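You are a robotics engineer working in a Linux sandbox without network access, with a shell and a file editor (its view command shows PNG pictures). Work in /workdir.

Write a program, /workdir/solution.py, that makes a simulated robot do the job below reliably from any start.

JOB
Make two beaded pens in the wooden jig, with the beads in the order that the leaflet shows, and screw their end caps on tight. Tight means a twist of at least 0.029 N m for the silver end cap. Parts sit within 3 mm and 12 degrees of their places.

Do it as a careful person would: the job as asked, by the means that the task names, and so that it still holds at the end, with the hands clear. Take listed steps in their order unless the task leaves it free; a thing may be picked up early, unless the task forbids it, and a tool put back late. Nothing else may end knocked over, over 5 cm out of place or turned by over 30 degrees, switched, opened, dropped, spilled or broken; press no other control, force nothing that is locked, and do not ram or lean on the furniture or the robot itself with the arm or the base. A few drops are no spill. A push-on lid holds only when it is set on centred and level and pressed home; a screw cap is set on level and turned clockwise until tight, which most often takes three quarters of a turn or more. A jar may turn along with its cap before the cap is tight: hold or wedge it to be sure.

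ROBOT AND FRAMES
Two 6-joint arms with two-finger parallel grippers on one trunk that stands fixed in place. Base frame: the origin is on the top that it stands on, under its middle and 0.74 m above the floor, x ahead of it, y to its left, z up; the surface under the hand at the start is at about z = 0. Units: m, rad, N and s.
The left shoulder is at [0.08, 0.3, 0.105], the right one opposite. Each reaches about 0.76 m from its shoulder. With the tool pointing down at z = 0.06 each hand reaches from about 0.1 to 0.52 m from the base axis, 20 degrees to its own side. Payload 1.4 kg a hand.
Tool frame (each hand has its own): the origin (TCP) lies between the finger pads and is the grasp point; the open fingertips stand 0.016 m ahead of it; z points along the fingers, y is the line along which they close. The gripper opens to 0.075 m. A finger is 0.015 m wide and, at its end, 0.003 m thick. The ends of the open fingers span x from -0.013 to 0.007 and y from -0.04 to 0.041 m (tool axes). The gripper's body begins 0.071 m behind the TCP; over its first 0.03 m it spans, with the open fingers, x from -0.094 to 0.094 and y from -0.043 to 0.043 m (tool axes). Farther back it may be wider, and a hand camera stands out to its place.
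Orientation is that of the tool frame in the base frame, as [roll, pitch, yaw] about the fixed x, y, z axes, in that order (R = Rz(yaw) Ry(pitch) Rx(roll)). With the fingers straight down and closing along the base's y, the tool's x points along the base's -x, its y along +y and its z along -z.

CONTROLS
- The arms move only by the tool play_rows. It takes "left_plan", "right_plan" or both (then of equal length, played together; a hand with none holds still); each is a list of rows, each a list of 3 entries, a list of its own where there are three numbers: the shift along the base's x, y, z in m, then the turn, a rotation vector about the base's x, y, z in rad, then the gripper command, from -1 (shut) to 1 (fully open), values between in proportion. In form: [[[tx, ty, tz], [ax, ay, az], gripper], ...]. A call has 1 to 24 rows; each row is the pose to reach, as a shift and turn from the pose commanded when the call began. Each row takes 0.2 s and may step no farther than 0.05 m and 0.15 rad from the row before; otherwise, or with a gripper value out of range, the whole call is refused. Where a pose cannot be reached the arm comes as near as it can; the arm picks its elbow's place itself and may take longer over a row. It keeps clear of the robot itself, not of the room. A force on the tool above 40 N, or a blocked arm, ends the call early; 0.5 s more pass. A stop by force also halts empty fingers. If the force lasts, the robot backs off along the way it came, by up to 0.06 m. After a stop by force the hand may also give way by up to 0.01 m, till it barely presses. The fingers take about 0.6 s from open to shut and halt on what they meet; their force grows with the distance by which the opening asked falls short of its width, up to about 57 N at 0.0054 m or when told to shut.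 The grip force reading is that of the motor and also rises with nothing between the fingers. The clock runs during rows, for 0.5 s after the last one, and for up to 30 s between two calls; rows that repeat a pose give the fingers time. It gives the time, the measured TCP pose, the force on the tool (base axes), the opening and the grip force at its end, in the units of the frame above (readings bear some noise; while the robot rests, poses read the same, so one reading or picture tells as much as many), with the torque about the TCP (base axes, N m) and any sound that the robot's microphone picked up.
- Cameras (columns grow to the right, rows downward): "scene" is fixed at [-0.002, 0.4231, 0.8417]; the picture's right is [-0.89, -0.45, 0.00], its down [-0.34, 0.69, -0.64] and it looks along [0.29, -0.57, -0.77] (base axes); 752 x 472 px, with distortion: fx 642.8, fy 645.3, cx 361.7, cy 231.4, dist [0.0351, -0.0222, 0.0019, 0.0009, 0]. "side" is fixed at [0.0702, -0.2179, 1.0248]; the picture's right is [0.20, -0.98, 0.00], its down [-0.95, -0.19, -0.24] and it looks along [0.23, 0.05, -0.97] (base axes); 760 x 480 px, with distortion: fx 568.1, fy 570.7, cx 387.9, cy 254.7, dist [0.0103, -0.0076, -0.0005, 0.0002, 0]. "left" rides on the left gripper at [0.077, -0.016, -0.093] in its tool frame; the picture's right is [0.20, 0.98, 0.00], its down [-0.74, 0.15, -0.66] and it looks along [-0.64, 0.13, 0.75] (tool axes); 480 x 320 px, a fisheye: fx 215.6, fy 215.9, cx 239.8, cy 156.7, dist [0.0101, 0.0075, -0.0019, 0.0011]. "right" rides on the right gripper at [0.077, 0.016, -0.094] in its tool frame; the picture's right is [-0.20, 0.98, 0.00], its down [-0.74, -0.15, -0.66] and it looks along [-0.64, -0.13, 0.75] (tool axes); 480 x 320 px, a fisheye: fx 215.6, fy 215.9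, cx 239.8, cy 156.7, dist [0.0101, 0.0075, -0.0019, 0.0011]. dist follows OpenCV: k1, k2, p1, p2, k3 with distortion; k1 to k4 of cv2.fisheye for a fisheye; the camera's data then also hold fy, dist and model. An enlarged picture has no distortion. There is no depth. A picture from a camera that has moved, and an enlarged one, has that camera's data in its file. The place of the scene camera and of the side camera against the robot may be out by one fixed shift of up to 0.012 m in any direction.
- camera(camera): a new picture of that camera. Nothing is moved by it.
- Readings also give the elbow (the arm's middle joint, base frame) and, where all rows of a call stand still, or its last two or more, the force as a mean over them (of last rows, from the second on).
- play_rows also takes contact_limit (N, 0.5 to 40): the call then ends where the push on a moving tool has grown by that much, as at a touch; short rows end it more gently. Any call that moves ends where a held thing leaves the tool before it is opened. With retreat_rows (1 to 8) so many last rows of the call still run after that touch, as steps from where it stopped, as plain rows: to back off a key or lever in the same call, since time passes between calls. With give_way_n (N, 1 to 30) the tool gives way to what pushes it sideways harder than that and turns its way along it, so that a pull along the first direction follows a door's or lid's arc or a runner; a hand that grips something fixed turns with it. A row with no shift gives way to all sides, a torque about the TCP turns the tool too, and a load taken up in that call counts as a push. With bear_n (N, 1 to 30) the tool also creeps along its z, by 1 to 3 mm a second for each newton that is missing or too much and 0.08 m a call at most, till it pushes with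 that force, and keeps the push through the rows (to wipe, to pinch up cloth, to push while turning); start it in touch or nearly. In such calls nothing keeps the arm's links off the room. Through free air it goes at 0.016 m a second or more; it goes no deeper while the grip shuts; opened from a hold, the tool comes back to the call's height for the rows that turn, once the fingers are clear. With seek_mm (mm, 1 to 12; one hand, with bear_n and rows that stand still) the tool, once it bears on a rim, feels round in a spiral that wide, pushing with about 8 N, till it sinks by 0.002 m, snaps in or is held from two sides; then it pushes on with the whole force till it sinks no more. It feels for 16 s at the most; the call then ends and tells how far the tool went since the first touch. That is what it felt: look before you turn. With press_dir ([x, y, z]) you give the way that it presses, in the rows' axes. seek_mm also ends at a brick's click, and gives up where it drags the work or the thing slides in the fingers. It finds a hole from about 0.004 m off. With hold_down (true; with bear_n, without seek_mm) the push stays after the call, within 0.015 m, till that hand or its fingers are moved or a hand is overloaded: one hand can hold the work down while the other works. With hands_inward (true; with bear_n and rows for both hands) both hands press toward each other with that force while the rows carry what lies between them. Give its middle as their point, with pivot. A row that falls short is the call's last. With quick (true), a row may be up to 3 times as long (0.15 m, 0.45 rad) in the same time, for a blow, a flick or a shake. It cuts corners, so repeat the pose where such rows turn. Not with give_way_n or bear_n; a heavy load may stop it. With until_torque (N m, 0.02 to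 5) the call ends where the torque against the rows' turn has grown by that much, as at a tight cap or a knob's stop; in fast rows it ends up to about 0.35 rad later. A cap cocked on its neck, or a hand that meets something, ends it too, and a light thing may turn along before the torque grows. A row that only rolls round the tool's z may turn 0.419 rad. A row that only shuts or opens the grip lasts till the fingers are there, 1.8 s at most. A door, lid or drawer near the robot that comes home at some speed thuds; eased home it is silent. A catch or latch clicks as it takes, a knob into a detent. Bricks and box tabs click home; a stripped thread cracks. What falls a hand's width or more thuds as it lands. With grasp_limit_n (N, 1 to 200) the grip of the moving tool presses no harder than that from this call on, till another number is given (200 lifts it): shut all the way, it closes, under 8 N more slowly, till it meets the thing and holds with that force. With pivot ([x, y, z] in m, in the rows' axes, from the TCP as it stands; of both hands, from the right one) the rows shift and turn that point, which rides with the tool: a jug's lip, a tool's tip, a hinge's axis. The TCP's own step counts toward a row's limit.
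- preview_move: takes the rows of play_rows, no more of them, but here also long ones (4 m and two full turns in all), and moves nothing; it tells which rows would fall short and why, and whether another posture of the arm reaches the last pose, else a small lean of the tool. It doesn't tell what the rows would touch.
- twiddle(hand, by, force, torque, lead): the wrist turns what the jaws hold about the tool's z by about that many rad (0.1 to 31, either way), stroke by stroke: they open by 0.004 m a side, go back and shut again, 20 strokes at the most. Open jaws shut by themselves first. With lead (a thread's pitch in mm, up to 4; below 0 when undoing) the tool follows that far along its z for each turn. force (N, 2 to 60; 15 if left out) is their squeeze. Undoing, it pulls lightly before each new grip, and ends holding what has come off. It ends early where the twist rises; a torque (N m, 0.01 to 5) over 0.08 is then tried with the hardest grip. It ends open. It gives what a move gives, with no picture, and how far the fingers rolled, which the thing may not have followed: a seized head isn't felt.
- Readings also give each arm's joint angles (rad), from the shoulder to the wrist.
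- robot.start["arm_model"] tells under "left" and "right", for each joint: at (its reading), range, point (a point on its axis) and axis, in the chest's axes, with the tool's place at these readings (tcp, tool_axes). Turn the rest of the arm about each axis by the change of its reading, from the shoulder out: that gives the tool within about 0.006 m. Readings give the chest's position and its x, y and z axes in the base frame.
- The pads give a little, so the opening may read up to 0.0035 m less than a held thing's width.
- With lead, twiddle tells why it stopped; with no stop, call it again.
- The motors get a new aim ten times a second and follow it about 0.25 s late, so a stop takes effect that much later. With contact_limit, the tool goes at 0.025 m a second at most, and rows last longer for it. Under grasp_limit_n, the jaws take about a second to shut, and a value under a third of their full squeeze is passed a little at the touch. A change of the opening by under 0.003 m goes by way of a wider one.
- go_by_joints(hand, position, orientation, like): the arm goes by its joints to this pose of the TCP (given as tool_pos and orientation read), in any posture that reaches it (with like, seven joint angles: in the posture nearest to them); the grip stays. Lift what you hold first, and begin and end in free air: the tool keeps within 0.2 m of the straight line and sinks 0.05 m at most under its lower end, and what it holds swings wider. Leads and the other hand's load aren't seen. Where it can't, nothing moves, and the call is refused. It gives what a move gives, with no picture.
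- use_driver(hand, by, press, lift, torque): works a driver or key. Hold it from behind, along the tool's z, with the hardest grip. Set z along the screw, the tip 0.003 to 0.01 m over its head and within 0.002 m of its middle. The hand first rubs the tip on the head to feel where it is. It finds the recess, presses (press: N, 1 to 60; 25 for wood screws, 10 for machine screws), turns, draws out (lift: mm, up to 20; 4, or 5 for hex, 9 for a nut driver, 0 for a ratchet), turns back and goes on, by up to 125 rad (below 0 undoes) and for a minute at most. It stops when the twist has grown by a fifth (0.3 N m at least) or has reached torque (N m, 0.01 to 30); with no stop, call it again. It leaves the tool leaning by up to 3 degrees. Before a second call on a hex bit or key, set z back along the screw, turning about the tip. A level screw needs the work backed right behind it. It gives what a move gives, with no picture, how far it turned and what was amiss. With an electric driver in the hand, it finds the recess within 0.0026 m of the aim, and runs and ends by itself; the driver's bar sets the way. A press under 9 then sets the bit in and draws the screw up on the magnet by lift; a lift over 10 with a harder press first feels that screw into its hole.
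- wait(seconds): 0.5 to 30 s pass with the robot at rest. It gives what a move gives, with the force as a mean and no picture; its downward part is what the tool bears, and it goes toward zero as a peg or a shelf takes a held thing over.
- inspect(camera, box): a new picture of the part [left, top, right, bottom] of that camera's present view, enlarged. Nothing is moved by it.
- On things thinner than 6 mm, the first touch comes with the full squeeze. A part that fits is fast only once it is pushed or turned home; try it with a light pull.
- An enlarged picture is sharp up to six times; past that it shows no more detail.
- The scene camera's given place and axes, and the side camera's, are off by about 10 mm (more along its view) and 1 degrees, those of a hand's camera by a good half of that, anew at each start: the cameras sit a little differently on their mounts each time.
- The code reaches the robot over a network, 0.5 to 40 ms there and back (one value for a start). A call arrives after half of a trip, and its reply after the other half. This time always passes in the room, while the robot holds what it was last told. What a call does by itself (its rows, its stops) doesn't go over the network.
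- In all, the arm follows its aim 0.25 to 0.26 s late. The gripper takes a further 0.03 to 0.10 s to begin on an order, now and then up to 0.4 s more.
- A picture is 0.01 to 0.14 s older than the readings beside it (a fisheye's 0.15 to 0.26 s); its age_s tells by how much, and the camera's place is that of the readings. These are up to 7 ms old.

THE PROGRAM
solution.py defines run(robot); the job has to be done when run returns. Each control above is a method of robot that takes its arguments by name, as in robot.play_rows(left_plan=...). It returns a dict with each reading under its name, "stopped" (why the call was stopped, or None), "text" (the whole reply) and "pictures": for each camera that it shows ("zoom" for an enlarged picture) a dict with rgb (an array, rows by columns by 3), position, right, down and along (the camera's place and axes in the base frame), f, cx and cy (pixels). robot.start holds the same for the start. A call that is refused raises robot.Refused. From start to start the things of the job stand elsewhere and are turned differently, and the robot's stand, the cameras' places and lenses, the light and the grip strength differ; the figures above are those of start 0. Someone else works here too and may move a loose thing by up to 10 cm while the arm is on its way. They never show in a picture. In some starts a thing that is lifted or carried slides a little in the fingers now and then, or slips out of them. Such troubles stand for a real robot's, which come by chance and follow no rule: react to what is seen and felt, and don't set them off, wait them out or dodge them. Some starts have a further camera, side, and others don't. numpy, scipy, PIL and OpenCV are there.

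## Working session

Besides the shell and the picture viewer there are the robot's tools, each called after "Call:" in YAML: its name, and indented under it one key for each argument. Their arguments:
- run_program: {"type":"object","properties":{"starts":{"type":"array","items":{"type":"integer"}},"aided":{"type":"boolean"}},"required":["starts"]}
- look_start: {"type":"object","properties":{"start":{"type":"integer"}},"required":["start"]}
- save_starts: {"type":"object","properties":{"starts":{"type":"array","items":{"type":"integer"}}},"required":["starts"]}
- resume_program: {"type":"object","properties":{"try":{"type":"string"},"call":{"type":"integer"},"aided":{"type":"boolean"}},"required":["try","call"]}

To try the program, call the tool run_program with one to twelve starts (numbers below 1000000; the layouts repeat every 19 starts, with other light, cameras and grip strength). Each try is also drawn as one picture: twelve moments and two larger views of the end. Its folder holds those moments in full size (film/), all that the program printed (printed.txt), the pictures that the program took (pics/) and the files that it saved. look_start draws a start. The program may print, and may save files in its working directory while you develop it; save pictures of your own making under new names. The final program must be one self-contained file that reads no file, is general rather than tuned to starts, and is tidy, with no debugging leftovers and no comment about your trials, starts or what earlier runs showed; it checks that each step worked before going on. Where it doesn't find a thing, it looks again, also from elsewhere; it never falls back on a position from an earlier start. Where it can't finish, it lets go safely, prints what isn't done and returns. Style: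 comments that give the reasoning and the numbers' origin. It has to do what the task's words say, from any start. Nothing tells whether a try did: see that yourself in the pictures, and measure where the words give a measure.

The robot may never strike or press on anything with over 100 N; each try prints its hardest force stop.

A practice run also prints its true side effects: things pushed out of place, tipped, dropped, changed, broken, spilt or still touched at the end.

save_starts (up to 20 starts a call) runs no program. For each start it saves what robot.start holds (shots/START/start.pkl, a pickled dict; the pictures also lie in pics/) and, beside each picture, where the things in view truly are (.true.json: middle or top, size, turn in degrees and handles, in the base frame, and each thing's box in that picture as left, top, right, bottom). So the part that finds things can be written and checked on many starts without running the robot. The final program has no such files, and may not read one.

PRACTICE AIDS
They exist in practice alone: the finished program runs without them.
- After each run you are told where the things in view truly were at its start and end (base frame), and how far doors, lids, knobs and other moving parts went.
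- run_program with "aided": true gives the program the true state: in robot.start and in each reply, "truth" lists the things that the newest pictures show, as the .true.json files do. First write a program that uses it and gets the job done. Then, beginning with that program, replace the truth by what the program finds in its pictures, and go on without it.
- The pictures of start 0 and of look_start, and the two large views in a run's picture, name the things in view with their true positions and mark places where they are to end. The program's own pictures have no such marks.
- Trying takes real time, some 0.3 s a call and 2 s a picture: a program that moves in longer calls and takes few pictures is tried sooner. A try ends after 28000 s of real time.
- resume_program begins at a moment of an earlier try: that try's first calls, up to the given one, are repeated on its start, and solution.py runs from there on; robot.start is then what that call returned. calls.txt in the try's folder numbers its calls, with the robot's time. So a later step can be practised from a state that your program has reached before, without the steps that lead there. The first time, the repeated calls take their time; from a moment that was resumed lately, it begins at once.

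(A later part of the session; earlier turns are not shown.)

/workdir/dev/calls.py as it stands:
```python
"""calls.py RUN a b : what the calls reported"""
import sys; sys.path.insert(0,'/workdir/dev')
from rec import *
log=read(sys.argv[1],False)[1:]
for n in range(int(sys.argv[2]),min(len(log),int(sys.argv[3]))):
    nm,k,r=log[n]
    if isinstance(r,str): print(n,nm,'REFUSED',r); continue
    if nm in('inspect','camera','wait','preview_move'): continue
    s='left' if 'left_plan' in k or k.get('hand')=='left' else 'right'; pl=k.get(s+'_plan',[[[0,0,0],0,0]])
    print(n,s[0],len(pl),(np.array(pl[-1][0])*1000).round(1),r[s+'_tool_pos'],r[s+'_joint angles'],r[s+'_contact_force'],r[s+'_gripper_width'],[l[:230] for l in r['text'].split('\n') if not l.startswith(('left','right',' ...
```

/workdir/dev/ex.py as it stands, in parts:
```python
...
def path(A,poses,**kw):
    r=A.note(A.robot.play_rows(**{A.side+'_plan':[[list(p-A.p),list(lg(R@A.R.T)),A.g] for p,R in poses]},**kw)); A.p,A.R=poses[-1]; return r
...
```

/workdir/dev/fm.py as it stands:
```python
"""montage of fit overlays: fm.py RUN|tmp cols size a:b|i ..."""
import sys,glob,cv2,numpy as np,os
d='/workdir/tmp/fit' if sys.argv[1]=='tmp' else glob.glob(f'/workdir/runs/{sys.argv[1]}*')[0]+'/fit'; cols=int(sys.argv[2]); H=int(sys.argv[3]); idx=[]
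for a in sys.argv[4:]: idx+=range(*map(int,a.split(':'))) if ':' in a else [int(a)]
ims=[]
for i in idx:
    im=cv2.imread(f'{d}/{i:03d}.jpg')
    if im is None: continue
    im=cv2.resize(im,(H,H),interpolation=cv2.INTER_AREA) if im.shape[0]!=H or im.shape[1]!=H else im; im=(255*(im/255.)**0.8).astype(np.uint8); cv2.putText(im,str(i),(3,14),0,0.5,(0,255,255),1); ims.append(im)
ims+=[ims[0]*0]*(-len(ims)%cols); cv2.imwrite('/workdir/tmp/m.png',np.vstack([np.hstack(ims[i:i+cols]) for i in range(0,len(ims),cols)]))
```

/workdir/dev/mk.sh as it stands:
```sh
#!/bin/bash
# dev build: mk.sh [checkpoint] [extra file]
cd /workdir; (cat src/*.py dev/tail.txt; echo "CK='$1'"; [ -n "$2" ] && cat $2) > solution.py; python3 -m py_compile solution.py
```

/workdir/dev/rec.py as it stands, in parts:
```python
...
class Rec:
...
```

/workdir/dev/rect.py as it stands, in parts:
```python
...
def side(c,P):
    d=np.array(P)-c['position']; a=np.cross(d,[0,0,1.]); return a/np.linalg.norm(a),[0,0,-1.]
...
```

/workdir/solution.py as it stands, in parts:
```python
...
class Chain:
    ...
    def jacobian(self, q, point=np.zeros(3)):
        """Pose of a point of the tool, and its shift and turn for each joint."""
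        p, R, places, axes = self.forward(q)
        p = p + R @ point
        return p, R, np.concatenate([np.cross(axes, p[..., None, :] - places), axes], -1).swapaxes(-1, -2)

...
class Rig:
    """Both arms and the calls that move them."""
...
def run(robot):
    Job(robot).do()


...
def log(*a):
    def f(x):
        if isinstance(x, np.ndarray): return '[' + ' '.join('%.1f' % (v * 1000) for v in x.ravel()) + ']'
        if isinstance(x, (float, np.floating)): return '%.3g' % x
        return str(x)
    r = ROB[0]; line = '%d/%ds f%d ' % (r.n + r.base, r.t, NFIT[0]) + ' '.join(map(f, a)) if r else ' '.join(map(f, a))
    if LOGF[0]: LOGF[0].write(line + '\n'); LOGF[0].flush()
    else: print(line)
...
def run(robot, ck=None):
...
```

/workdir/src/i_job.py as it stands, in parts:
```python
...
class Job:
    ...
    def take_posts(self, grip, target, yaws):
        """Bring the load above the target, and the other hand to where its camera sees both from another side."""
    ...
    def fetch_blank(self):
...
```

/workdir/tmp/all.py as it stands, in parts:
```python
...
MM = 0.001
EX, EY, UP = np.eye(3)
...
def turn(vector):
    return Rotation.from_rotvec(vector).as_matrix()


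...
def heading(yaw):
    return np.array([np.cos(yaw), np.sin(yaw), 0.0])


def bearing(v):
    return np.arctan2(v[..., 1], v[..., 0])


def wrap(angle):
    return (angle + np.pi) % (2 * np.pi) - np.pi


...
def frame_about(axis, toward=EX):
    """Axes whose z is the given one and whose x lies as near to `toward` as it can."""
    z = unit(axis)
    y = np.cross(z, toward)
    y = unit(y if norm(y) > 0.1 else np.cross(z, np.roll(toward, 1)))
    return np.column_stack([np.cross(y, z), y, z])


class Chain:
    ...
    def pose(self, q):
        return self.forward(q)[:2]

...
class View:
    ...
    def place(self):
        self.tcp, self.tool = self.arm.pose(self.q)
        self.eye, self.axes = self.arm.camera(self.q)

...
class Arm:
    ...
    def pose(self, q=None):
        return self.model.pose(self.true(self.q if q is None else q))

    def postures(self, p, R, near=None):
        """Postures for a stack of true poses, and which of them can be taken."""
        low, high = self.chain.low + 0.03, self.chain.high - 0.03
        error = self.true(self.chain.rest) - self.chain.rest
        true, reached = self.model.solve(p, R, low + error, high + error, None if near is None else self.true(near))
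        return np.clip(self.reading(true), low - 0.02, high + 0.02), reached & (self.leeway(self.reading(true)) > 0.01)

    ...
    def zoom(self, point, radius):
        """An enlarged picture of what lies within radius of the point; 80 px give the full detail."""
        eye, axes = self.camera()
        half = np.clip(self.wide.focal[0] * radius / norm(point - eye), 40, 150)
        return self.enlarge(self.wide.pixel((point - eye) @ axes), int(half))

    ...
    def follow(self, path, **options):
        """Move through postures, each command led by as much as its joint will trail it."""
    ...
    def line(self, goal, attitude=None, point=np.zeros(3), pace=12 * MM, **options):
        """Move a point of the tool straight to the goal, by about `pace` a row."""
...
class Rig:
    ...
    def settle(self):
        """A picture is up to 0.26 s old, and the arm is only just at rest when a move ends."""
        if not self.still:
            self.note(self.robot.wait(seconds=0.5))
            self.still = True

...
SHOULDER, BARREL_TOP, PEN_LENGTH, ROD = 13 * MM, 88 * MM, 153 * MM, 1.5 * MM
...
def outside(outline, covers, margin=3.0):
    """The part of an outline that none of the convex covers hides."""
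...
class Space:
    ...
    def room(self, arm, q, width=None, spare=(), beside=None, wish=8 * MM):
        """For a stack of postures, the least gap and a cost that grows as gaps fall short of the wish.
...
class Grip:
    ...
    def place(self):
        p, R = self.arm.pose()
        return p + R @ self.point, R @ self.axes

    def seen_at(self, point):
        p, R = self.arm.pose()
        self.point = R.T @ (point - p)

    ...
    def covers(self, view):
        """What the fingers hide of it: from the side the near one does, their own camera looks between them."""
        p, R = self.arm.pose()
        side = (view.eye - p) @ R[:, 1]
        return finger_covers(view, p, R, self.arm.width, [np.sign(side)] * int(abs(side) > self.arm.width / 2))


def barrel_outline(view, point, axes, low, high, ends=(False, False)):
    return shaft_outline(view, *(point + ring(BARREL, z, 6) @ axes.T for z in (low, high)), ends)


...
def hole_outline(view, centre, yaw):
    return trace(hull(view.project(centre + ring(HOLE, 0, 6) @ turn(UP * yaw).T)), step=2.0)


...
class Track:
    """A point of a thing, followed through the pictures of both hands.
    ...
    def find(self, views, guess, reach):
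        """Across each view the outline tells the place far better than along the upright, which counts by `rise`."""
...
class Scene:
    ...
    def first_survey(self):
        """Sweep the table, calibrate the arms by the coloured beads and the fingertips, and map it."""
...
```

```bash
cd /workdir && python3 dev/fm.py 047_start109 4 330 76:86 && grep -E "RUB|pen |width" runs/047_start109/log.txt | tail -42 | cut -c1-170
```

```text
90/87s f15 pen 0.952 0.78 [-1.2 1.4 15.5] [1.5 -4.0 1000.0] [0.9 -0.8 -0.0]
94/95s f15 RUB 0 0 l [-0.6 -0.7 -7.2] end [-0.7 -0.0 -8.0] OK
97/96s f17 pen 0.966 0.78 [0.1 0.4 -8.3] [-7.2 3.9 1000.0] [-0.0 -2.1 0.0]
112/112s f20 width 0.01
121/124s f22 pen 0.954 0.834 [-2.8 -3.1 23.1] [9.3 1.0 1000.0] [2.3 -1.2 -0.0]
127/128s f24 pen 0.947 0.736 [-1.1 -0.8 14.0] [9.8 1.5 1000.0] [0.9 0.7 -0.0]
132/136s f24 RUB 2 1 r [-1.0 -1.3 -2.9] [-0.5 -1.8 -3.2] [-0.5 -1.7 -3.0] end [-0.9 -0.3 -5.8] OK
135/137s f26 pen 0.981 0.736 [-0.0 -0.5 -5.1] [-13.5 -0.3 999.9] [-0.5 -0.8 -0.0]
151/152s f29 width 0.01
160/160s f31 pen 0.954 0.904 [-4.7 4.0 20.0] [6.0 -15.6 999.9] [1.6 -4.0 -0.1]
165/163s f33 pen 0.945 0.876 [0.6 -0.3 16.8] [2.4 -5.0 1000.0] [1.4 -4.1 -0.0]
171/171s f33 RUB 3 1 l [8.4 5.9 14.0] [9.6 5.6 13.5] [9.9 6.3 13.6] end [8.9 8.8 12.2] -
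175/174s f35 pen 0.954 0.905 [-0.5 1.4 26.1] [1.9 -7.6 1000.0] [1.1 -7.9 -0.0]
181/178s f37 pen 0.951 0.573 [-1.1 1.3 12.5] [7.7 -12.7 999.9] [0.8 -2.3 -0.0]
185/186s f37 RUB 0 0 l [-0.3 -0.5 -7.0] end [-0.6 -0.3 -9.1] OK
188/187s f39 pen 0.935 0.573 [0.2 0.5 -8.7] [-4.9 7.9 1000.0] [0.2 -0.2 0.0]
203/203s f42 width 0.01
212/215s f44 pen 0.962 0.849 [-5.0 -0.1 25.1] [9.3 9.3 999.9] [-0.4 2.4 -0.0]
218/219s f46 pen 0.935 0.808 [1.4 -0.1 15.4] [5.0 11.2 999.9] [1.3 0.2 -0.0]
223/225s f46 RUB 4 1 r [0.1 0.3 0.5] [-2.2 -0.2 1.6] [-1.8 0.4 1.0] end [0.3 0.1 -0.2] -
227/228s f48 pen 0.956 0.891 [0.8 0.8 27.9] [-7.5 -7.3 999.9] [-1.2 -1.4 -0.0]
233/232s f50 pen 0.941 0.831 [0.1 -0.6 16.3] [-1.7 -1.1 1000.0] [1.3 0.8 0.0]
237/240s f50 RUB 0 0 r [-0.7 0.2 -4.5] end [-0.6 0.2 -5.6] OK
240/241s f52 pen 0.974 0.831 [-0.3 -0.5 -4.9] [-5.8 -11.8 999.9] [-0.2 -1.2 -0.0]
257/256s f55 width 0.0103
266/265s f57 pen 0.945 0.897 [-1.3 2.0 22.5] [4.9 -15.4 999.9] [4.3 -11.7 -0.1]
272/269s f59 pen 0.934 0.832 [-0.2 0.2 17.4] [0.8 -13.9 999.9] [-1.0 -3.2 -0.0]
276/278s f59 RUB 0 1 l [0.9 -0.4 -4.9] end [-0.1 -0.1 -11.2] OK
279/279s f61 pen 0.915 0.832 [0.0 -0.1 -10.0] [-0.3 -2.2 1000.0] [-1.0 -6.3 0.0]
296/297s f64 width 0.0103
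305/309s f66 pen 0.949 0.86 [-3.6 -1.8 24.4] [1.8 1.3 1000.0] [-5.0 -3.6 0.0]
311/313s f68 pen 0.944 0.755 [0.4 -2.2 15.2] [-2.5 3.4 1000.0] [0.1 0.8 -0.0]
316/319s f68 RUB 1 1 r [0.4 0.4 1.3] [0.6 1.3 1.2] [0.5 0.2 0.9] end [0.4 -0.7 0.0] -
320/322s f70 pen 0.948 0.886 [-1.1 0.1 24.7] [2.8 1.9 1000.0] [0.7 3.3 -0.0]
325/325s f72 pen 0.948 0.792 [0.1 -0.3 14.5] [-6.3 -2.6 1000.0] [-0.1 -1.0 -0.0]
329/333s f72 RUB 0 0 r [-0.7 0.3 -3.7] end [-0.6 0.3 -5.1] OK
332/334s f74 pen 0.979 0.792 [-0.5 -0.6 -4.4] [-11.2 -5.0 999.9] [1.3 -0.5 0.0]
348/349s f77 width 0.01
357/358s f79 pen 0.95 0.767 [-1.6 4.1 17.5] [16.5 -18.1 999.7] [11.3 -7.5 -0.2]
362/361s f81 pen 0.935 0.856 [0.7 -0.0 16.7] [2.6 -3.2 1000.0] [-0.6 -2.4 -0.0]
367/370s f81 RUB 2 1 l [1.9 1.2 1.3] [6.0 3.6 -0.5] [5.2 1.9 3.2] end [-1.4 -0.2 -5.7] OK
370/371s f83 pen 0.933 0.862 [7.4 -8.3 12.4] [-39.4 46.0 998.2] [-2.8 0.4 -0.1]
```

View /workdir/tmp/m.png

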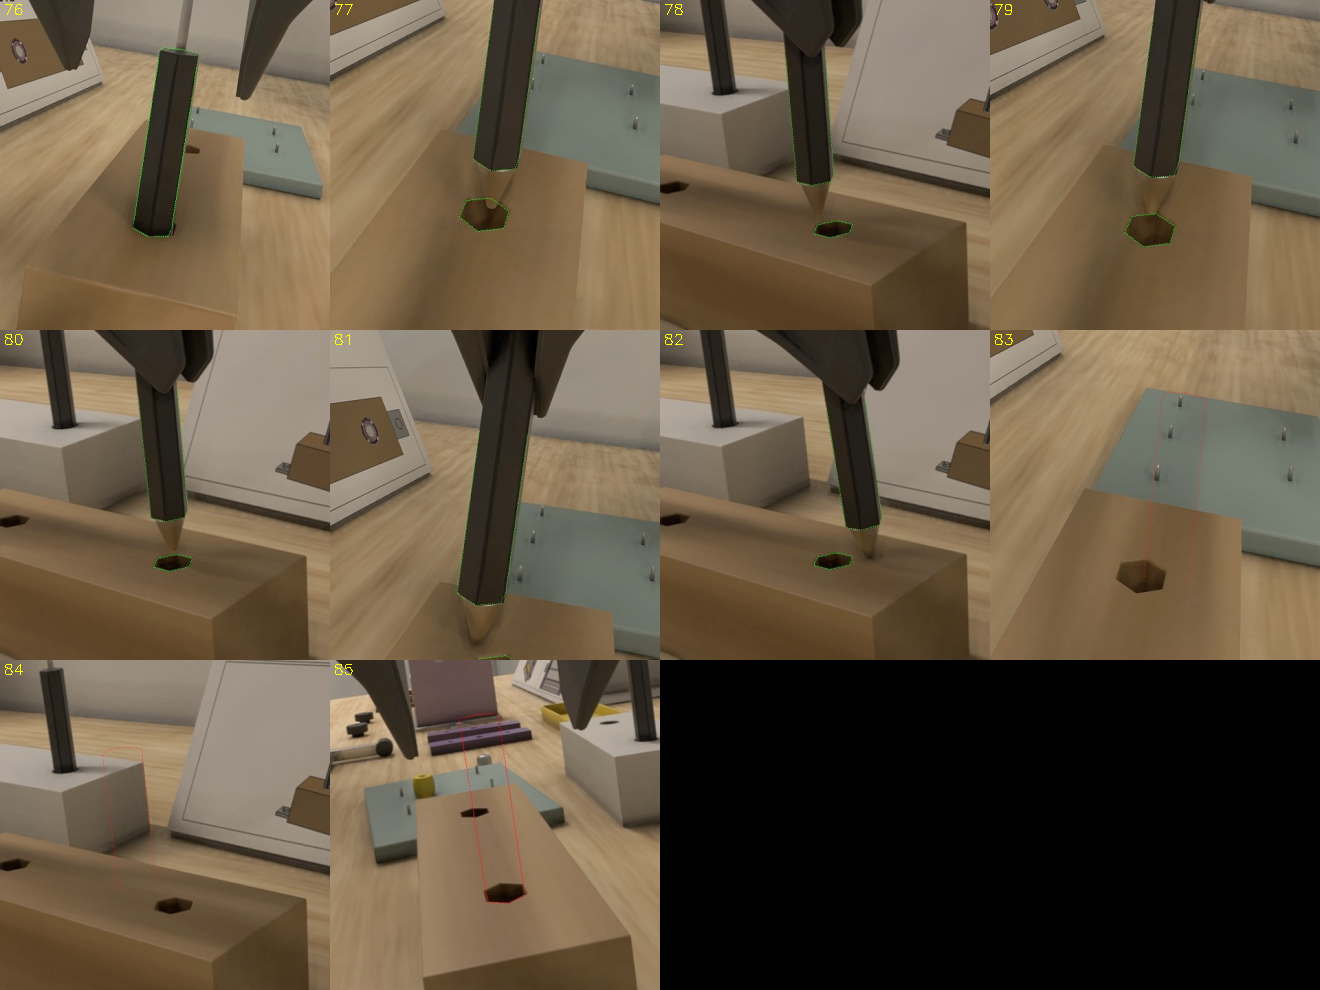

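```bash
cd /workdir && python3 dev/calls.py 047_start109 358 374 | cut -c1-330; python3 dev/calls.py 047_start109 164 172 | cut -c1-330; cat dev/rec.py
```

```text
358 l 1 [ 0.9 -0.2 -0.2] [0.3668, -0.1954, 0.1307] [0.92, 0.698, 0.0, 1.061, 0.583, 1.112, -0.454] [-3.4, 4.2, -1.8] 0.01 []
362 l 2 [ 13.8  -2.8 -24.1] [0.3836, -0.208, 0.1337] [0.887, 1.011, 0.0, 0.454, 0.963, 1.026, -0.428] [-2.4, 2.6, 0.0] 0.01 []
363 l 2 [-2.2  3.6 -1.9] [0.3785, -0.2014, 0.1127] [0.883, 0.976, 0.0, 0.586, 0.92, 1.018, -0.433] [-0.6, 0.0, 1.8] 0.01 []
364 l 8 [ 1.9 -9.3 -1.9] [0.3796, -0.2066, 0.1103] [0.887, 1.049, 0.0, 0.454, 0.983, 1.018, -0.422] [0.7, 0.3, 3.9] 0.01 []
365 l 11 [ 3.3  1.5 -6.3] [0.3798, -0.2044, 0.1144] [0.883, 1.026, 0.0, 0.483, 0.972, 1.012, -0.424] [-0.8, 1.9, 2.9] 0.01 []
366 l 5 [-18.   10.1   9.3] [0.3649, -0.1953, 0.1097] [0.923, 0.686, 0.0, 1.168, 0.483, 1.115, -0.454] [2.4, -2.6, 1.3] 0.01 []
370 l 8 [ -0.6   0.  -11.9] [0.3697, -0.2013, 0.1272] [0.922, 0.67, 0.0, 1.155, 0.45, 1.112, -0.449] [-2.1, 2.7, 4.4] 0.01 []
371 l 1 [0 0 0] [0.3704, -0.2017, 0.1291] [0.922, 0.668, 0.0, 1.155, 0.45, 1.115, -0.447] [1.9, -2.0, 2.9] 0.01 []
372 l 14 [ -5.8   4.9 -44.4] [0.3686, -0.2033, 0.1267] [0.92, 0.654, 0.0, 1.206, 0.386, 1.1, -0.436] [-1.0, 3.1, 7.4] 0.01 []
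373 l 1 [0 0 0] [0.3696, -0.2028, 0.1291] [0.918, 0.651, 0.0, 1.203, 0.389, 1.1, -0.438] [-0.5, 0.0, 0.3] 0.01 []
165 l 2 [ -5.  -13.3 -18.3] [0.3705, -0.2157, 0.1375] [0.97, 0.986, 0.0, 0.45, 0.991, 1.239, -0.483] [-1.2, 4.0, 2.8] 0.01 []
166 l 1 [0 0 0] [0.3711, -0.2149, 0.1392] [0.97, 0.986, 0.0, 0.442, 1.0, 1.241, -0.485] [-2.9, 3.4, -1.8] 0.01 []
167 l 2 [ -1.2  14.2 -28.9] [0.3712, -0.2113, 0.1248] [0.963, 0.967, 0.0, 0.527, 0.963, 1.232, -0.487] [2.7, -4.5, 3.5] 0.01 []
168 l 2 [-6.1 -8.  -7.2] [0.3685, -0.2139, 0.1239] [0.974, 0.981, 0.0, 0.503, 0.974, 1.244, -0.48] [-3.0, 4.5, 1.7] 0.01 []
169 l 6 [5.5 3.2 0.3] [0.3716, -0.2127, 0.1239] [0.967, 0.991, 0.0, 0.482, 0.984, 1.237, -0.482] [-3.4, 4.0, 1.1] 0.01 []
170 l 9 [-0.4 16.6  6.6] [0.3734, -0.1987, 0.1261] [0.915, 0.672, 0.0, 1.157, 0.452, 1.114, -0.454] [1.4, -3.5, 2.9] 0.01 []
171 l 4 [-4.2 -6.1 28.2] [0.3643, -0.194, 0.1384] [0.922, 0.696, 0.0, 1.026, 0.628, 1.115, -0.452] [-3.3, 3.6, -1.5] 0.01 []
"""dev only: record / replay of robot calls"""
import pickle,glob,os,cv2,numpy as np
class Refused(Exception): pass
def pack(r):
    if isinstance(r,str) or not r.get('pictures'): return r
    return dict(r,pictures={k:dict(p,rgb=cv2.imencode('.png',p['rgb'])[1].tobytes()) for k,p in r['pictures'].items()})
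def unpack(r):
    if isinstance(r,str) or not r.get('pictures'): return r
    return dict(r,pictures={k:dict(p,rgb=cv2.imdecode(np.frombuffer(p['rgb'],np.uint8),1) if isinstance(p['rgb'],bytes) else p['rgb']) for k,p in r['pictures'].items()})
class Rec:
    def __init__(s,robot,run=None,upto=0):
        s.robot=robot; s.t=0; s.n=0; s.old=[]; s.upto=upto; s.f=None; s.k=0
        s.Refused=robot.Refused if robot else Refused
        if run:
            s.old=read(run,False); s.start=unpack(s.old.pop(0))
        else: s.start=robot.start
        if robot: s.put(pack(s.start))
    def put(s,x):
        if s.f is None or s.f.tell()>30e6: s.f=open('log%02d.pkl'%s.k,'wb'); s.k+=1
        pickle.dump(x,s.f); s.f.flush()
    def __getattr__(s,name):
        def call(**kw):
            n=s.n
            if s.old and (n<s.upto or not s.robot):
                if n>=len(s.old): raise EOFError('log ends')
                nm,k0,p=s.old[n]; r=unpack(p)
                if nm!=name: raise EOFError(f'replay diverged at {n}: {nm} vs {name}')
            else:
                try: r=getattr(s.robot,name)(**kw)
                except s.Refused as e: r=str(e)
                p=pack(r)
            s.n+=1
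            if s.robot: s.put((name,kw,p))
            if isinstance(r,str): raise s.Refused(r)
            s.t=r.get('time',s.t)
            return r
        return call
def read(run,full=True):
    out=[]
    for fn in sorted(glob.glob(f'/workdir/runs/{run}/log*.pkl')):
        f=open(fn,'rb')
        while True:
            try: out.append(pickle.load(f))
            except (EOFError,pickle.UnpicklingError): break
    return [unpack(out[0])]+[(n,k,unpack(r)) for n,k,r in out[1:]] if full else out
```

```bash
cd /workdir && grep -E "RUB|width|TROUBLE|pen " runs/047_start146/log.txt | cut -c1-150 | head -75; ls runs | tail -8
```

```text
62/58s f7 width 0.0101
71/70s f9 pen 0.954 0.617 [-3.3 2.3 25.7] [-6.4 17.3 999.8] [-10.4 19.1 -0.2]
77/73s f11 pen 0.955 0.701 [-0.6 1.8 15.1] [0.8 -4.9 1000.0] [1.8 -0.4 -0.0]
82/80s f11 RUB 1 1 l [0.3 -0.5 1.3] [0.3 1.6 1.2] [0.9 1.6 1.6] end [0.2 -0.3 -0.1] -
86/82s f13 pen 0.924 0.773 [0.3 1.0 25.2] [6.2 -0.2 1000.0] [2.4 0.2 -0.0]
91/85s f15 pen 0.951 0.766 [0.3 0.2 15.6] [2.2 1.9 1000.0] [1.8 -1.1 0.0]
95/93s f15 RUB 0 0 l [0.2 -0.6 -4.6] end [-0.1 -0.2 -5.6] OK
98/94s f17 pen 0.964 0.766 [0.3 0.1 -6.1] [-11.1 3.9 999.9] [-3.1 -0.7 -0.0]
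113/107s f20 width 0.0102
122/114s f22 pen 0.95 0.95 [-3.6 0.3 26.5] [12.0 -6.9 999.9] [5.3 -0.8 -0.1]
127/117s f24 pen 0.905 0.759 [-0.4 -0.0 16.2] [9.9 -2.7 999.9] [2.3 -1.8 -0.0]
132/125s f24 RUB 2 1 l [-0.3 -1.1 0.1] [0.2 -1.1 -2.4] [0.4 -0.5 -2.1] end [0.2 -0.0 -3.8] OK
135/126s f26 pen 0.917 0.759 [-0.3 0.1 -4.7] [-15.7 11.7 999.8] [0.3 -1.9 0.0]
149/142s f29 width 0.01
160/158s f31 pen 0.928 0.688 [-5.8 4.5 27.6] [-4.4 4.2 1000.0] [-8.0 10.2 0.0]
166/162s f33 pen 0.949 0.744 [-1.4 0.4 14.9] [6.2 -8.8 999.9] [7.6 -3.3 -0.0]
171/168s f33 RUB 3 1 l [0.6 0.2 1.6] [1.2 -0.1 1.6] [1.1 -0.1 1.5] end [0.9 -0.6 0.1] -
175/170s f35 pen 0.935 0.732 [0.6 3.0 24.7] [3.7 1.4 1000.0] [1.1 1.2 -0.0]
180/173s f37 pen 0.944 0.725 [-0.7 0.1 15.6] [10.6 -1.9 999.9] [1.0 -1.2 -0.0]
184/182s f37 RUB 0 0 l [2.1 1.0 0.5] end [2.2 0.7 -0.4] -
188/184s f39 pen 0.927 0.84 [-1.6 2.8 26.2] [20.4 -15.2 999.7] [21.5 -11.2 -0.3]
192/186s f41 pen 0.953 0.786 [-1.4 0.5 14.7] [0.7 -3.6 1000.0] [-0.4 -0.0 0.0]
196/195s f41 RUB 0 0 l [1.5 0.1 1.0] end [2.5 -1.0 -0.2] -
200/197s f43 pen 0.936 0.69 [-2.2 1.3 26.6] [35.9 -26.2 999.0] [36.8 -24.6 -1.0]
205/200s f45 pen 0.953 0.807 [-0.4 0.5 15.7] [9.2 -8.3 999.9] [2.7 -1.0 -0.0]
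209/209s f45 RUB 0 0 l [1.1 0.4 0.7] end [0.4 -0.2 -3.8] OK
212/210s f47 pen 0.956 0.807 [-0.1 0.3 -2.8] [-6.4 4.4 1000.0] [5.9 -4.9 0.1]
225/221s f50 width 0.0099
234/229s f52 pen 0.933 0.953 [-0.6 0.1 24.4] [3.8 -6.8 1000.0] [1.9 -6.1 -0.0]
239/232s f54 pen 0.923 0.778 [-0.6 0.3 14.8] [11.6 -8.9 999.9] [2.4 0.5 -0.0]
244/238s f54 RUB 4 1 l [1.1 -0.2 -0.8] [-1.5 0.1 1.5] [-0.7 -0.0 0.5] end [-0.3 -0.1 -8.2] OK
247/239s f56 pen 0.917 0.778 [-0.1 -0.0 -8.1] [0.1 6.8 1000.0] [4.0 -1.3 0.0]
261/254s f59 width 0.0099
272/271s f61 pen 0.936 0.619 [-6.7 3.2 27.9] [-1.6 2.2 1000.0] [-3.8 2.0 -0.0]
277/274s f63 pen 0.951 0.755 [-0.3 0.3 15.3] [14.9 -0.4 999.9] [10.1 -3.6 -0.1]
281/282s f63 RUB 0 1 l [1.8 -0.9 1.3] end [2.0 -0.5 -0.5] -
285/285s f65 pen 0.943 0.82 [-2.3 2.1 24.6] [36.1 -23.1 999.1] [34.2 -20.7 -0.9]
289/287s f67 pen 0.952 0.741 [-0.5 -0.3 15.2] [4.6 3.2 1000.0] [0.8 0.9 -0.0]
293/295s f67 RUB 0 0 l [-0.1 -0.2 -4.4] end [-0.3 0.1 -5.5] OK
296/296s f69 pen 0.951 0.741 [-0.1 0.1 -4.9] [-12.9 11.1 999.9] [0.2 -0.6 0.0]
309/308s f72 width 0.0099
318/315s f74 pen 0.925 0.956 [-2.1 -0.4 24.0] [3.6 2.0 1000.0] [3.0 4.9 -0.0]
322/318s f76 pen 0.914 0.759 [-0.4 1.1 11.8] [11.4 -8.2 999.9] [3.6 -1.4 -0.0]
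327/324s f76 RUB 1 1 l [0.7 0.3 0.9] [0.9 1.6 1.2] [0.5 0.8 -1.6] end [-0.3 0.1 -6.0] OK
330/325s f78 pen 0.913 0.759 [-0.2 0.4 -5.6] [-12.4 -1.4 999.9] [0.4 -2.9 0.0]
343/339s f81 width 0.01
354/356s f83 pen 0.932 0.653 [-6.2 3.9 27.4] [-0.4 11.3 999.9] [-4.4 10.0 -0.1]
359/359s f85 pen 0.954 0.769 [-0.7 0.1 17.1] [9.7 2.7 999.9] [7.9 -4.6 -0.0]
364/367s f85 RUB 2 1 l [0.2 -0.7 0.6] [-0.5 -1.0 -2.4] [-0.1 -0.1 -2.3] end [-0.3 0.1 -4.2] OK
367/368s f87 pen 0.961 0.769 [0.3 0.0 -4.3] [-15.1 8.7 999.8] [-2.0 -1.4 -0.0]
380/380s f90 width 0.0099
389/388s f92 pen 0.877 0.943 [-1.8 0.0 26.5] [7.7 0.5 1000.0] [5.9 1.1 -0.0]
393/390s f94 pen 0.882 0.808 [-0.3 0.3 16.3] [7.2 -1.2 1000.0] [3.3 -1.3 -0.0]
398/396s f94 RUB 3 1 l [-0.8 -0.2 0.6] [1.1 -0.8 0.9] [0.2 0.3 -2.7] end [0.5 -0.4 -5.4] OK
401/397s f96 pen 0.925 0.808 [-0.1 -0.0 -5.3] [1.1 -0.6 1000.0] [4.4 -7.8 0.0]
415/413s f99 width 0.0098
426/430s f101 pen 0.934 0.651 [-6.4 5.3 27.1] [5.5 -3.3 1000.0] [3.1 6.1 0.0]
430/432s f103 pen 0.955 0.779 [0.5 -0.4 17.0] [10.9 -3.0 999.9] [9.1 -3.2 -0.1]
435/438s f103 RUB 4 1 l [0.0 -1.7 0.3] [-0.9 0.4 0.6] [-1.3 0.2 0.7] end [-0.2 0.3 -5.6] OK
438/439s f105 pen 0.965 0.779 [-0.4 0.6 -4.7] [-14.6 11.6 999.8] [0.5 -0.4 0.0]
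452/452s f108 width 0.0099
461/459s f110 pen 0.941 0.957 [-1.8 -0.2 24.8] [11.7 -0.9 999.9] [7.9 2.8 -0.1]
465/462s f112 pen 0.911 0.802 [0.9 -0.1 17.0] [2.8 -4.3 1000.0] [2.8 -2.2 -0.0]
469/470s f112 RUB 0 1 l [4.0 0.1 0.6] end [4.2 -0.3 -0.2] -
473/473s f114 pen 0.92 0.842 [-3.8 3.0 26.4] [67.5 -50.2 996.5] [65.9 -47.0 -3.5]
478/476s f116 pen 0.929 0.805 [-0.6 -0.6 16.7] [6.5 -4.3 1000.0] [6.2 -4.1 -0.0]
482/485s f116 RUB 0 0 l [3.9 -0.3 0.8] end [4.4 0.3 -0.4] -
486/487s f118 pen 0.908 0.77 [-5.1 4.0 27.2] [69.4 -48.8 996.4] [68.9 -46.2 -3.6]
490/490s f120 pen 0.916 0.829 [0.1 -0.3 17.5] [4.6 6.3 1000.0] [3.6 2.9 -0.0]
494/498s f120 RUB 0 0 l [4.4 0.5 0.5] end [4.5 0.1 0.6] -
498/501s f122 pen 0.913 0.799 [-5.1 4.0 28.0] [71.7 -49.8 996.2] [73.7 -49.7 -3.8]
502/504s f124 pen 0.939 0.817 [-0.9 -0.4 17.7] [4.2 3.5 1000.0] [4.6 3.4 -0.0]
506/512s f124 RUB 0 0 l [5.4 -0.6 3.2] end [4.9 -0.4 3.9] -
507/514s f124 TROUBLE the blank does not go into the jig
513/517s f126 pen 0.886 0.917 [-4.1 2.0 27.1] [95.7 -65.2 993.3] [90.5 -60.9 -6.7]
045_start143
045_start146
046_start108
046_start109
046_start135
046_start146
047_start109
047_start146
```

```bash
cd /workdir && cat src/c_shape.py | sed -n 1,75p; cat dev/lib.py
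```

```text
# ---------------------------------------------------------------- shapes and their outlines

def ring(radius, height, count=48):
    angle = np.arange(count) * 2 * np.pi / count
    return np.column_stack([radius * np.cos(angle), radius * np.sin(angle), np.full(count, height)])


class Kind:
    """A kind of small part: a body of revolution about its bore, measured in pictures (mm)."""

    def __init__(self, name, profile, colour=None):
        self.name, self.colour = name, colour
        profile = np.array(profile) * MM
        self.body = np.concatenate([ring(r, z) for r, z in profile])
        self.radius, self.height = profile[:, 0].max(), np.ptp(profile[:, 1])
        self.ends = profile[[0, -1]]


def bulge(diameter, height, end):
    """Profile of a bead whose side is an arc from end face to end face."""
    sag = (diameter - end) / 2
    arc = (height ** 2 / 4 + sag ** 2) / (2 * sag)
    return [(diameter / 2 - arc + np.sqrt(arc ** 2 - z ** 2), z) for z in np.linspace(-height / 2, height / 2, 13)]


# Colours are log(red / green) and log(blue / green) less those of the table, which cancels a camera's cast.
GREY, BOARD, JIG_WOOD = (-0.12, 0.24), (-0.28, 0.24), (0.10, -0.20)
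PURPLE = Kind("purple bead", bulge(18, 14.8, 9.2), (0.08, 0.95))
DAISY = Kind("daisy bead", bulge(20.9, 17.8, 10.3))
YELLOW = Kind("yellow bead", bulge(15, 14.1, 12.6), (0.02, -0.85))
PINK = Kind("pink bead", bulge(15.9, 12.6, 9.3), (0.52, 0.62))
CAP = Kind("end cap", [(6.4, -6.5), (6.3, 3.0), (5.3, 5.1), (3.2, 6.0), (0.1, 6.5)])
BEADS = (PURPLE, DAISY, YELLOW, PINK)       # the leaflet's order, from the barrel up
BORE, CHAMFER = 2 * MM, 1.0 * MM            # a bore's radius, and how far down its straight part begins

# A blank from its point up: a cone, a six-sided barrel 11 mm across the flats, and the rod for the beads.
SHOULDER, BARREL_TOP, PEN_LENGTH, ROD = 13 * MM, 88 * MM, 153 * MM, 1.5 * MM
BARREL, HOLE = 6.2 * MM, 6.8 * MM           # to the corners
CAP_SEAT = 150 * MM                         # where the mouth of a loose cap rests on the thread
SEAT = 5 * MM                               # the height of the point in the rack and in the jig

# A finger as two convex pieces, in tool axes, with y counted outward from the face of its pad.
PAD_CORNER = np.array([7, 0, 15]) * MM
FINGER_TIP = np.array([(7, 0, 15), (-4.5, 0, 15), (-20, 0, -2), (7, 0, -12), (7, 1, 15.6), (7, 2.2, 16),
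                       (7, 3.3, 15.4), (-4.5, 2.3, 15.4), (7, 9, -12), (-24, 4, -6)]) * MM
FINGER_ROOT = np.array([(7, 0, -12), (7, 9, -12), (-20, 0, -2), (-24, 4, -6), (-53, 0, -36), (-53, 12, -36),
                        (7, 0, -60), (7, 38, -50), (-100, 0, -58), (-100, 20, -58)]) * MM


def on_finger(points, side, width):
    return points * [1, side, 1] + EY * side * width / 2


def hull(pixels):
    return cv2.convexHull(np.asarray(pixels, np.float32))[:, 0].astype(float)


def trace(corners, closed=True, step=3.0):
    """An outline: rows of x, y and the normal, evenly along a line; outward for a hull."""
    corners = np.r_[corners, corners[:1]] if closed else corners
    legs = np.diff(corners, axis=0)
    run = np.r_[0, np.cumsum(norm(legs))]
    at = np.arange(step / 2, run[-1], step)
    leg = np.searchsorted(run, at) - 1
    along = unit(legs[leg])
    return np.c_[corners[leg] + along * (at - run[leg])[:, None], along[:, 1], -along[:, 0]]


def outside(outline, covers, margin=3.0):
    """The part of an outline that none of the convex covers hides."""
    for corners in covers:
        along = unit(np.roll(corners, -1, 0) - corners)
        normal = np.c_[along[:, 1], -along[:, 0]]
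import sys,glob,pickle,json,time; sys.path.insert(0,'/workdir/dev')
from rec import *
exec(compile(''.join(open(f).read() for f in sorted(glob.glob('/workdir/src/*.py'))),'/workdir/tmp/all.py','exec'))
open('/workdir/tmp/all.py','w').write(''.join(open(f).read() for f in sorted(glob.glob('/workdir/src/*.py'))))
np.set_printoptions(precision=2,suppress=True,linewidth=190)
def views(run):
    log=read(run); rob=type('R',(),{'start':log[0]}); rig=Rig(rob); V=[]
    for n,k,r in log[1:]:
        if isinstance(r,str): continue
        if n in('camera','inspect'):
            a=rig.arms[k['camera']=='right']; p=r['pictures']['zoom' if n=='inspect' else a.side]; v=View(a,p); v.pic=p; v.n=len(V); V.append(v)
        elif 'left_tool_pos' in r: rig.note(r)
    return rig,V
def truth(s):
    T={}
    for f in glob.glob(f'/workdir/shots/{s%19}/pics/*.true.json'):
        for t in json.load(open(f))['things']: T[(t['name'],tuple(t['centre']))]=t
    return list(T.values())
def show(ims,cols=4,name='m',gamma=1):
    ims=[np.dstack([i]*3) if i.ndim==2 else i for i in ims]; H=max(i.shape[0] for i in ims); W=max(i.shape[1] for i in ims)
    ims=[np.pad(i,((0,H-i.shape[0]),(0,W-i.shape[1]),(0,0))) for i in ims]; ims+=[ims[0]*0]*(-len(ims)%cols if len(ims)>cols else 0)
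    M=np.vstack([np.hstack(ims[i:i+cols]) for i in range(0,len(ims),cols)])
    cv2.imwrite(f'/workdir/tmp/{name}.png',(255*(M[...,::-1]/255.)**gamma).astype(np.uint8))
def dots(im,px,col=(0,255,0),r=1):
    for p in np.reshape(px,(-1,2)):
        if np.abs(p).max()<5000: cv2.circle(im,(int(p[0]*16),int(p[1]*16)),r*16,col,-1,cv2.LINE_AA,4)
    return im
import os
if os.path.exists('/workdir/tmp/m.png'): os.remove('/workdir/tmp/m.png')
def draw(v,ol,f=None,anchor=None,im=None,col=(0,255,0)):
    im=v.rgb.copy() if im is None else im; p=ol[:,:2]
    if f is not None:
        z=((p-anchor)@[1,1j])*f.scale*np.exp(1j*f.turn); p=np.c_[z.real,z.imag]+f.pixel
    for x,y in np.round(p).astype(int):
        if 0<=x<im.shape[1] and 0<=y<im.shape[0]: im[y,x]=col
    return im
def label(im,t,y=14):
    im=np.ascontiguousarray(im); cv2.putText(im,t,(3,y),0,0.45,(255,255,0),1,cv2.LINE_AA); return im
def crop(im,c,h,k=1):
    c=np.round(c).astype(int); im=np.pad(im,((h*4,h*4),(h*4,h*4),(0,0))); c=np.clip(c+4*h,h,np.array(im.shape[1::-1])-h)
    return cv2.resize(im[c[1]-h:c[1]+h,c[0]-h:c[0]+h][::-1,::-1],None,fx=k,fy=k,interpolation=cv2.INTER_NEAREST if k>=1 else cv2.INTER_AREA)
```

```bash
cd /workdir && cat > tmp/k.py <<'E'
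import sys; sys.path[:0]=['/workdir/dev','/workdir']
import solution as S, numpy as np
from rec import *
S.QUIET=True; S.CK=''
rows=[]
_note=S.Rig.note
def note(s,reply):
    r=_note(s,reply)
    for a in s.arms:
        p,R,J=a.chain.jacobian(a.motors); w=np.r_[reply[a.side+'_contact_force'],reply[a.side+'_torque']]
        rows.append((a.aim-a.motors,J.T@w))
    return r
S.Rig.note=note
S.log=lambda *a:None
S.run(Rec(None,'047_start109'))
d=np.array([r[0] for r in rows]); t=np.array([r[1] for r in rows]); print(len(d))
for j in range(6):
    k=np.polyfit(d[:,j],t[:,j],1); print(j,k,np.corrcoef(d[:,j],t[:,j])[0,1],d[:,j].std(),t[:,j].std())
E
time python3 tmp/k.py
```

```text
500
0 [-4.36003323  0.02306233] -0.09547097071369726 0.005353192902575876 0.24447325492397307
1 [-7.09498997  0.01374736] -0.1421034272861886 0.009834737072291164 0.49103221688176707
2 [-3.78773130e+01 -3.07856894e-03] -0.6099276322191973 0.010326280833747583 0.6412757029128722
3 [6.13954281 0.0879065 ] 0.15195444566172547 0.010304543834183085 0.4163431201492091
4 [-4.00727851 -0.01228415] -0.23128847543674647 0.006399456369885085 0.11087627238261812
5 [-1.25950455  0.01969438] -0.11396777209911883 0.00545081364699666 0.06023917535505148
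real	0m46.172s
user	0m39.914s
sys	0m2.762s
```

```bash
cd /workdir && cat > tmp/t5.py <<'E'
def trials(self, grip, hole, count, first):
    scene, arm = self.scene, grip.arm
    corners = scene.yaw + np.arange(6) * np.pi / 3
    arms = self.take_posts(grip, hole, corners)
    corner = corners[np.abs(wrap(corners - bearing(grip.place()[1][:, 0]))).argmin()]
    def blank_outline(view, shoulder):
        point, axes = grip.place()
        sunk = max(hole[2] + 2 * MM - point[2] - SHOULDER, 0)
        outline = barrel_outline(view, shoulder - axes[:, 2] * SHOULDER, axes, SHOULDER + sunk, 0.052, (not sunk, False))
        return outside(outline, grip.covers(view))
    blank = Track(blank_outline, grow=0.04, swing=0.2, dark=True)
    mouth = Track(lambda view, centre: hole_outline(view, centre, scene.yaw), rise=0.3, dark=True)
    def measure(reach):
        nonlocal hole
        views = [a.zoom(hole + 0.022 * UP, 0.036) for a in arms]
        point, axes = grip.place()
        shoulder = blank.find(views, point + axes[:, 2] * SHOULDER, reach)
        axis = blank.axis(views, shoulder, axes[:, 2])
        seen = mouth.find(views, hole, min(reach, 8 * MM))
        log("pen", blank.share, mouth.share, shoulder - seen, shoulder - seen - (point + axes[:, 2] * SHOULDER - hole), axis - axes[:, 2], arm.q[2])
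        hole, grip.axes = seen, arm.pose()[1].T @ frame_about(axis, axes[:, 0])
        grip.seen_at(shoulder - axis * SHOULDER)
    def sh(): return grip.point + grip.axes[:, 2] * SHOULDER
    arm.line(hole + 27 * MM * UP, turn(UP * corner) @ grip.axes.T, sh(), pace=6 * MM); measure(14 * MM)
    V = {'A': (60, 0.2, [[(-1,-2,-1),(-4,-3,-5)], None, None]),
         'B': (60, 0.2, [[(-1,-2.5,2),(-2.5,-2.5,-1),(-4,-2.5,-3)], [(-3,1,-4),(-2,4,-4),(-2,7,-4)], [(-4,7,-4),(-6,7,-4),(-2,7,-4),(2,7,-4),(2,7,-4),(-2,7,-4)]]),
         'C': (120, 0.2, [[(1,-2.5,2),(1,-2.5,-1),(0,-2.5,-3)], [(-2,1,-5),(-4,4,-5),(-6,7,-5)], [(-8,7,-5),(-8,7,-5),(-4,7,-5),(0,7,-5),(0,7,-5),(-4,7,-5)]]),
         'D': (0, 0.15, [[(-3,0,2),(-4,0,-1),(-5,0,-2)], [(-3,0,-4),(0,0,-4),(1,0,-4)], [(1,3,-4),(1,6,-4),(1,6,-4),(1,0,-4),(1,-6,-4),(1,-6,-4),(1,0,-4)]]),
         'E': (180, 0.2, [[(2,0,2),(2,0,-1),(1,0,-3)], [(-2,0,-5),(-5,0,-6),(-7,0,-6)], [(-7,3,-6),(-7,6,-6),(-7,6,-6),(-7,0,-6),(-7,-6,-6),(-7,-6,-6),(-7,0,-6)]])}
    for n in range(first, first + count):
        name = NAMES[n % len(NAMES)]; alpha, lean, legs = V[name]; side = 1 - 2 * (n // len(NAMES) % 2)
        if name == 'A':
            o = [(-2.5+5*np.cos(a),8*np.sin(a),-5) for a in np.radians(60+np.r_[180:-361:-30])]; legs = [legs[0], o[:8], o[8:]]
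        upright = turn(UP * corner) @ grip.axes.T
        fwd = heading(corner + np.round(wrap(bearing(upright[:, 2]) - corner) / (np.pi / 3)) * np.pi / 3)
        F = np.array([fwd, np.cross(UP, fwd) * side, UP])
        tip = turn(lean * np.cross(UP, heading(np.radians(alpha)) @ F)); R = tip @ upright
        q, ok = arm.postures(hole + 16 * MM * UP - R @ sh(), R, arm.q)
        if not ok[0] or q[0, 2] < 0.7 or self.space.room(arm, q, beside=arms[1].q)[0][0] < -6 * MM:
            log('SKIP', name, side, ok, q[0, 2], self.space.room(arm, q, beside=arms[1].q)[0][0] * 1000); continue
        arm.line(hole + 27 * MM * UP, R, sh(), pace=6 * MM)
        arm.line(hole + 17 * MM * UP, R, sh(), pace=6 * MM)
        measure(8 * MM)
        R = tip @ turn(UP * corner) @ grip.axes.T
        arm.line(hole + 17 * MM * UP, R, sh(), pace=6 * MM)
        arm.line(hole + 5 * MM * UP, R, sh(), pace=4 * MM)
        out = []
        for leg in legs:
            path = hole + np.array(leg + leg[-1:]) @ F * MM
            arm.follow(arm.postures(path - R @ sh(), [R] * len(path), arm.q)[0])
            p, A = arm.pose(); out.append(F @ (p + A @ sh() - hole))
            if out[-1][2] < -2.2 * MM: break
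        arm.line(hole - 8 * MM * UP - 3 * MM * fwd, turn(UP * corner) @ grip.axes.T, sh(), pace=3 * MM); self.rig.settle()
        p, A = arm.pose(); end = p + A @ sh() - hole
        log('RUB', name, side, arm.side[0], *out, 'end', F @ end, 'OK' if end[2] < -2.7 * MM else '-')
        arm.line(hole + 27 * MM * UP, None, sh(), pace=5 * MM)
NAMES = 'ABCDE'
def DEV(job):
    sc = job.scene; sc.first_survey(); job.fetch_blank(); hs = list(sc.holes)
    grip = next(a.grip for a in job.rig.arms if a.grip)
    for k in range(4):
        try: trials(job, grip, hs[k % 2], 10, 0)
        except Trouble as e: log('TROUBLE', e)
E
dev/mk.sh "" tmp/t5.py
```

```text
(no output)
```

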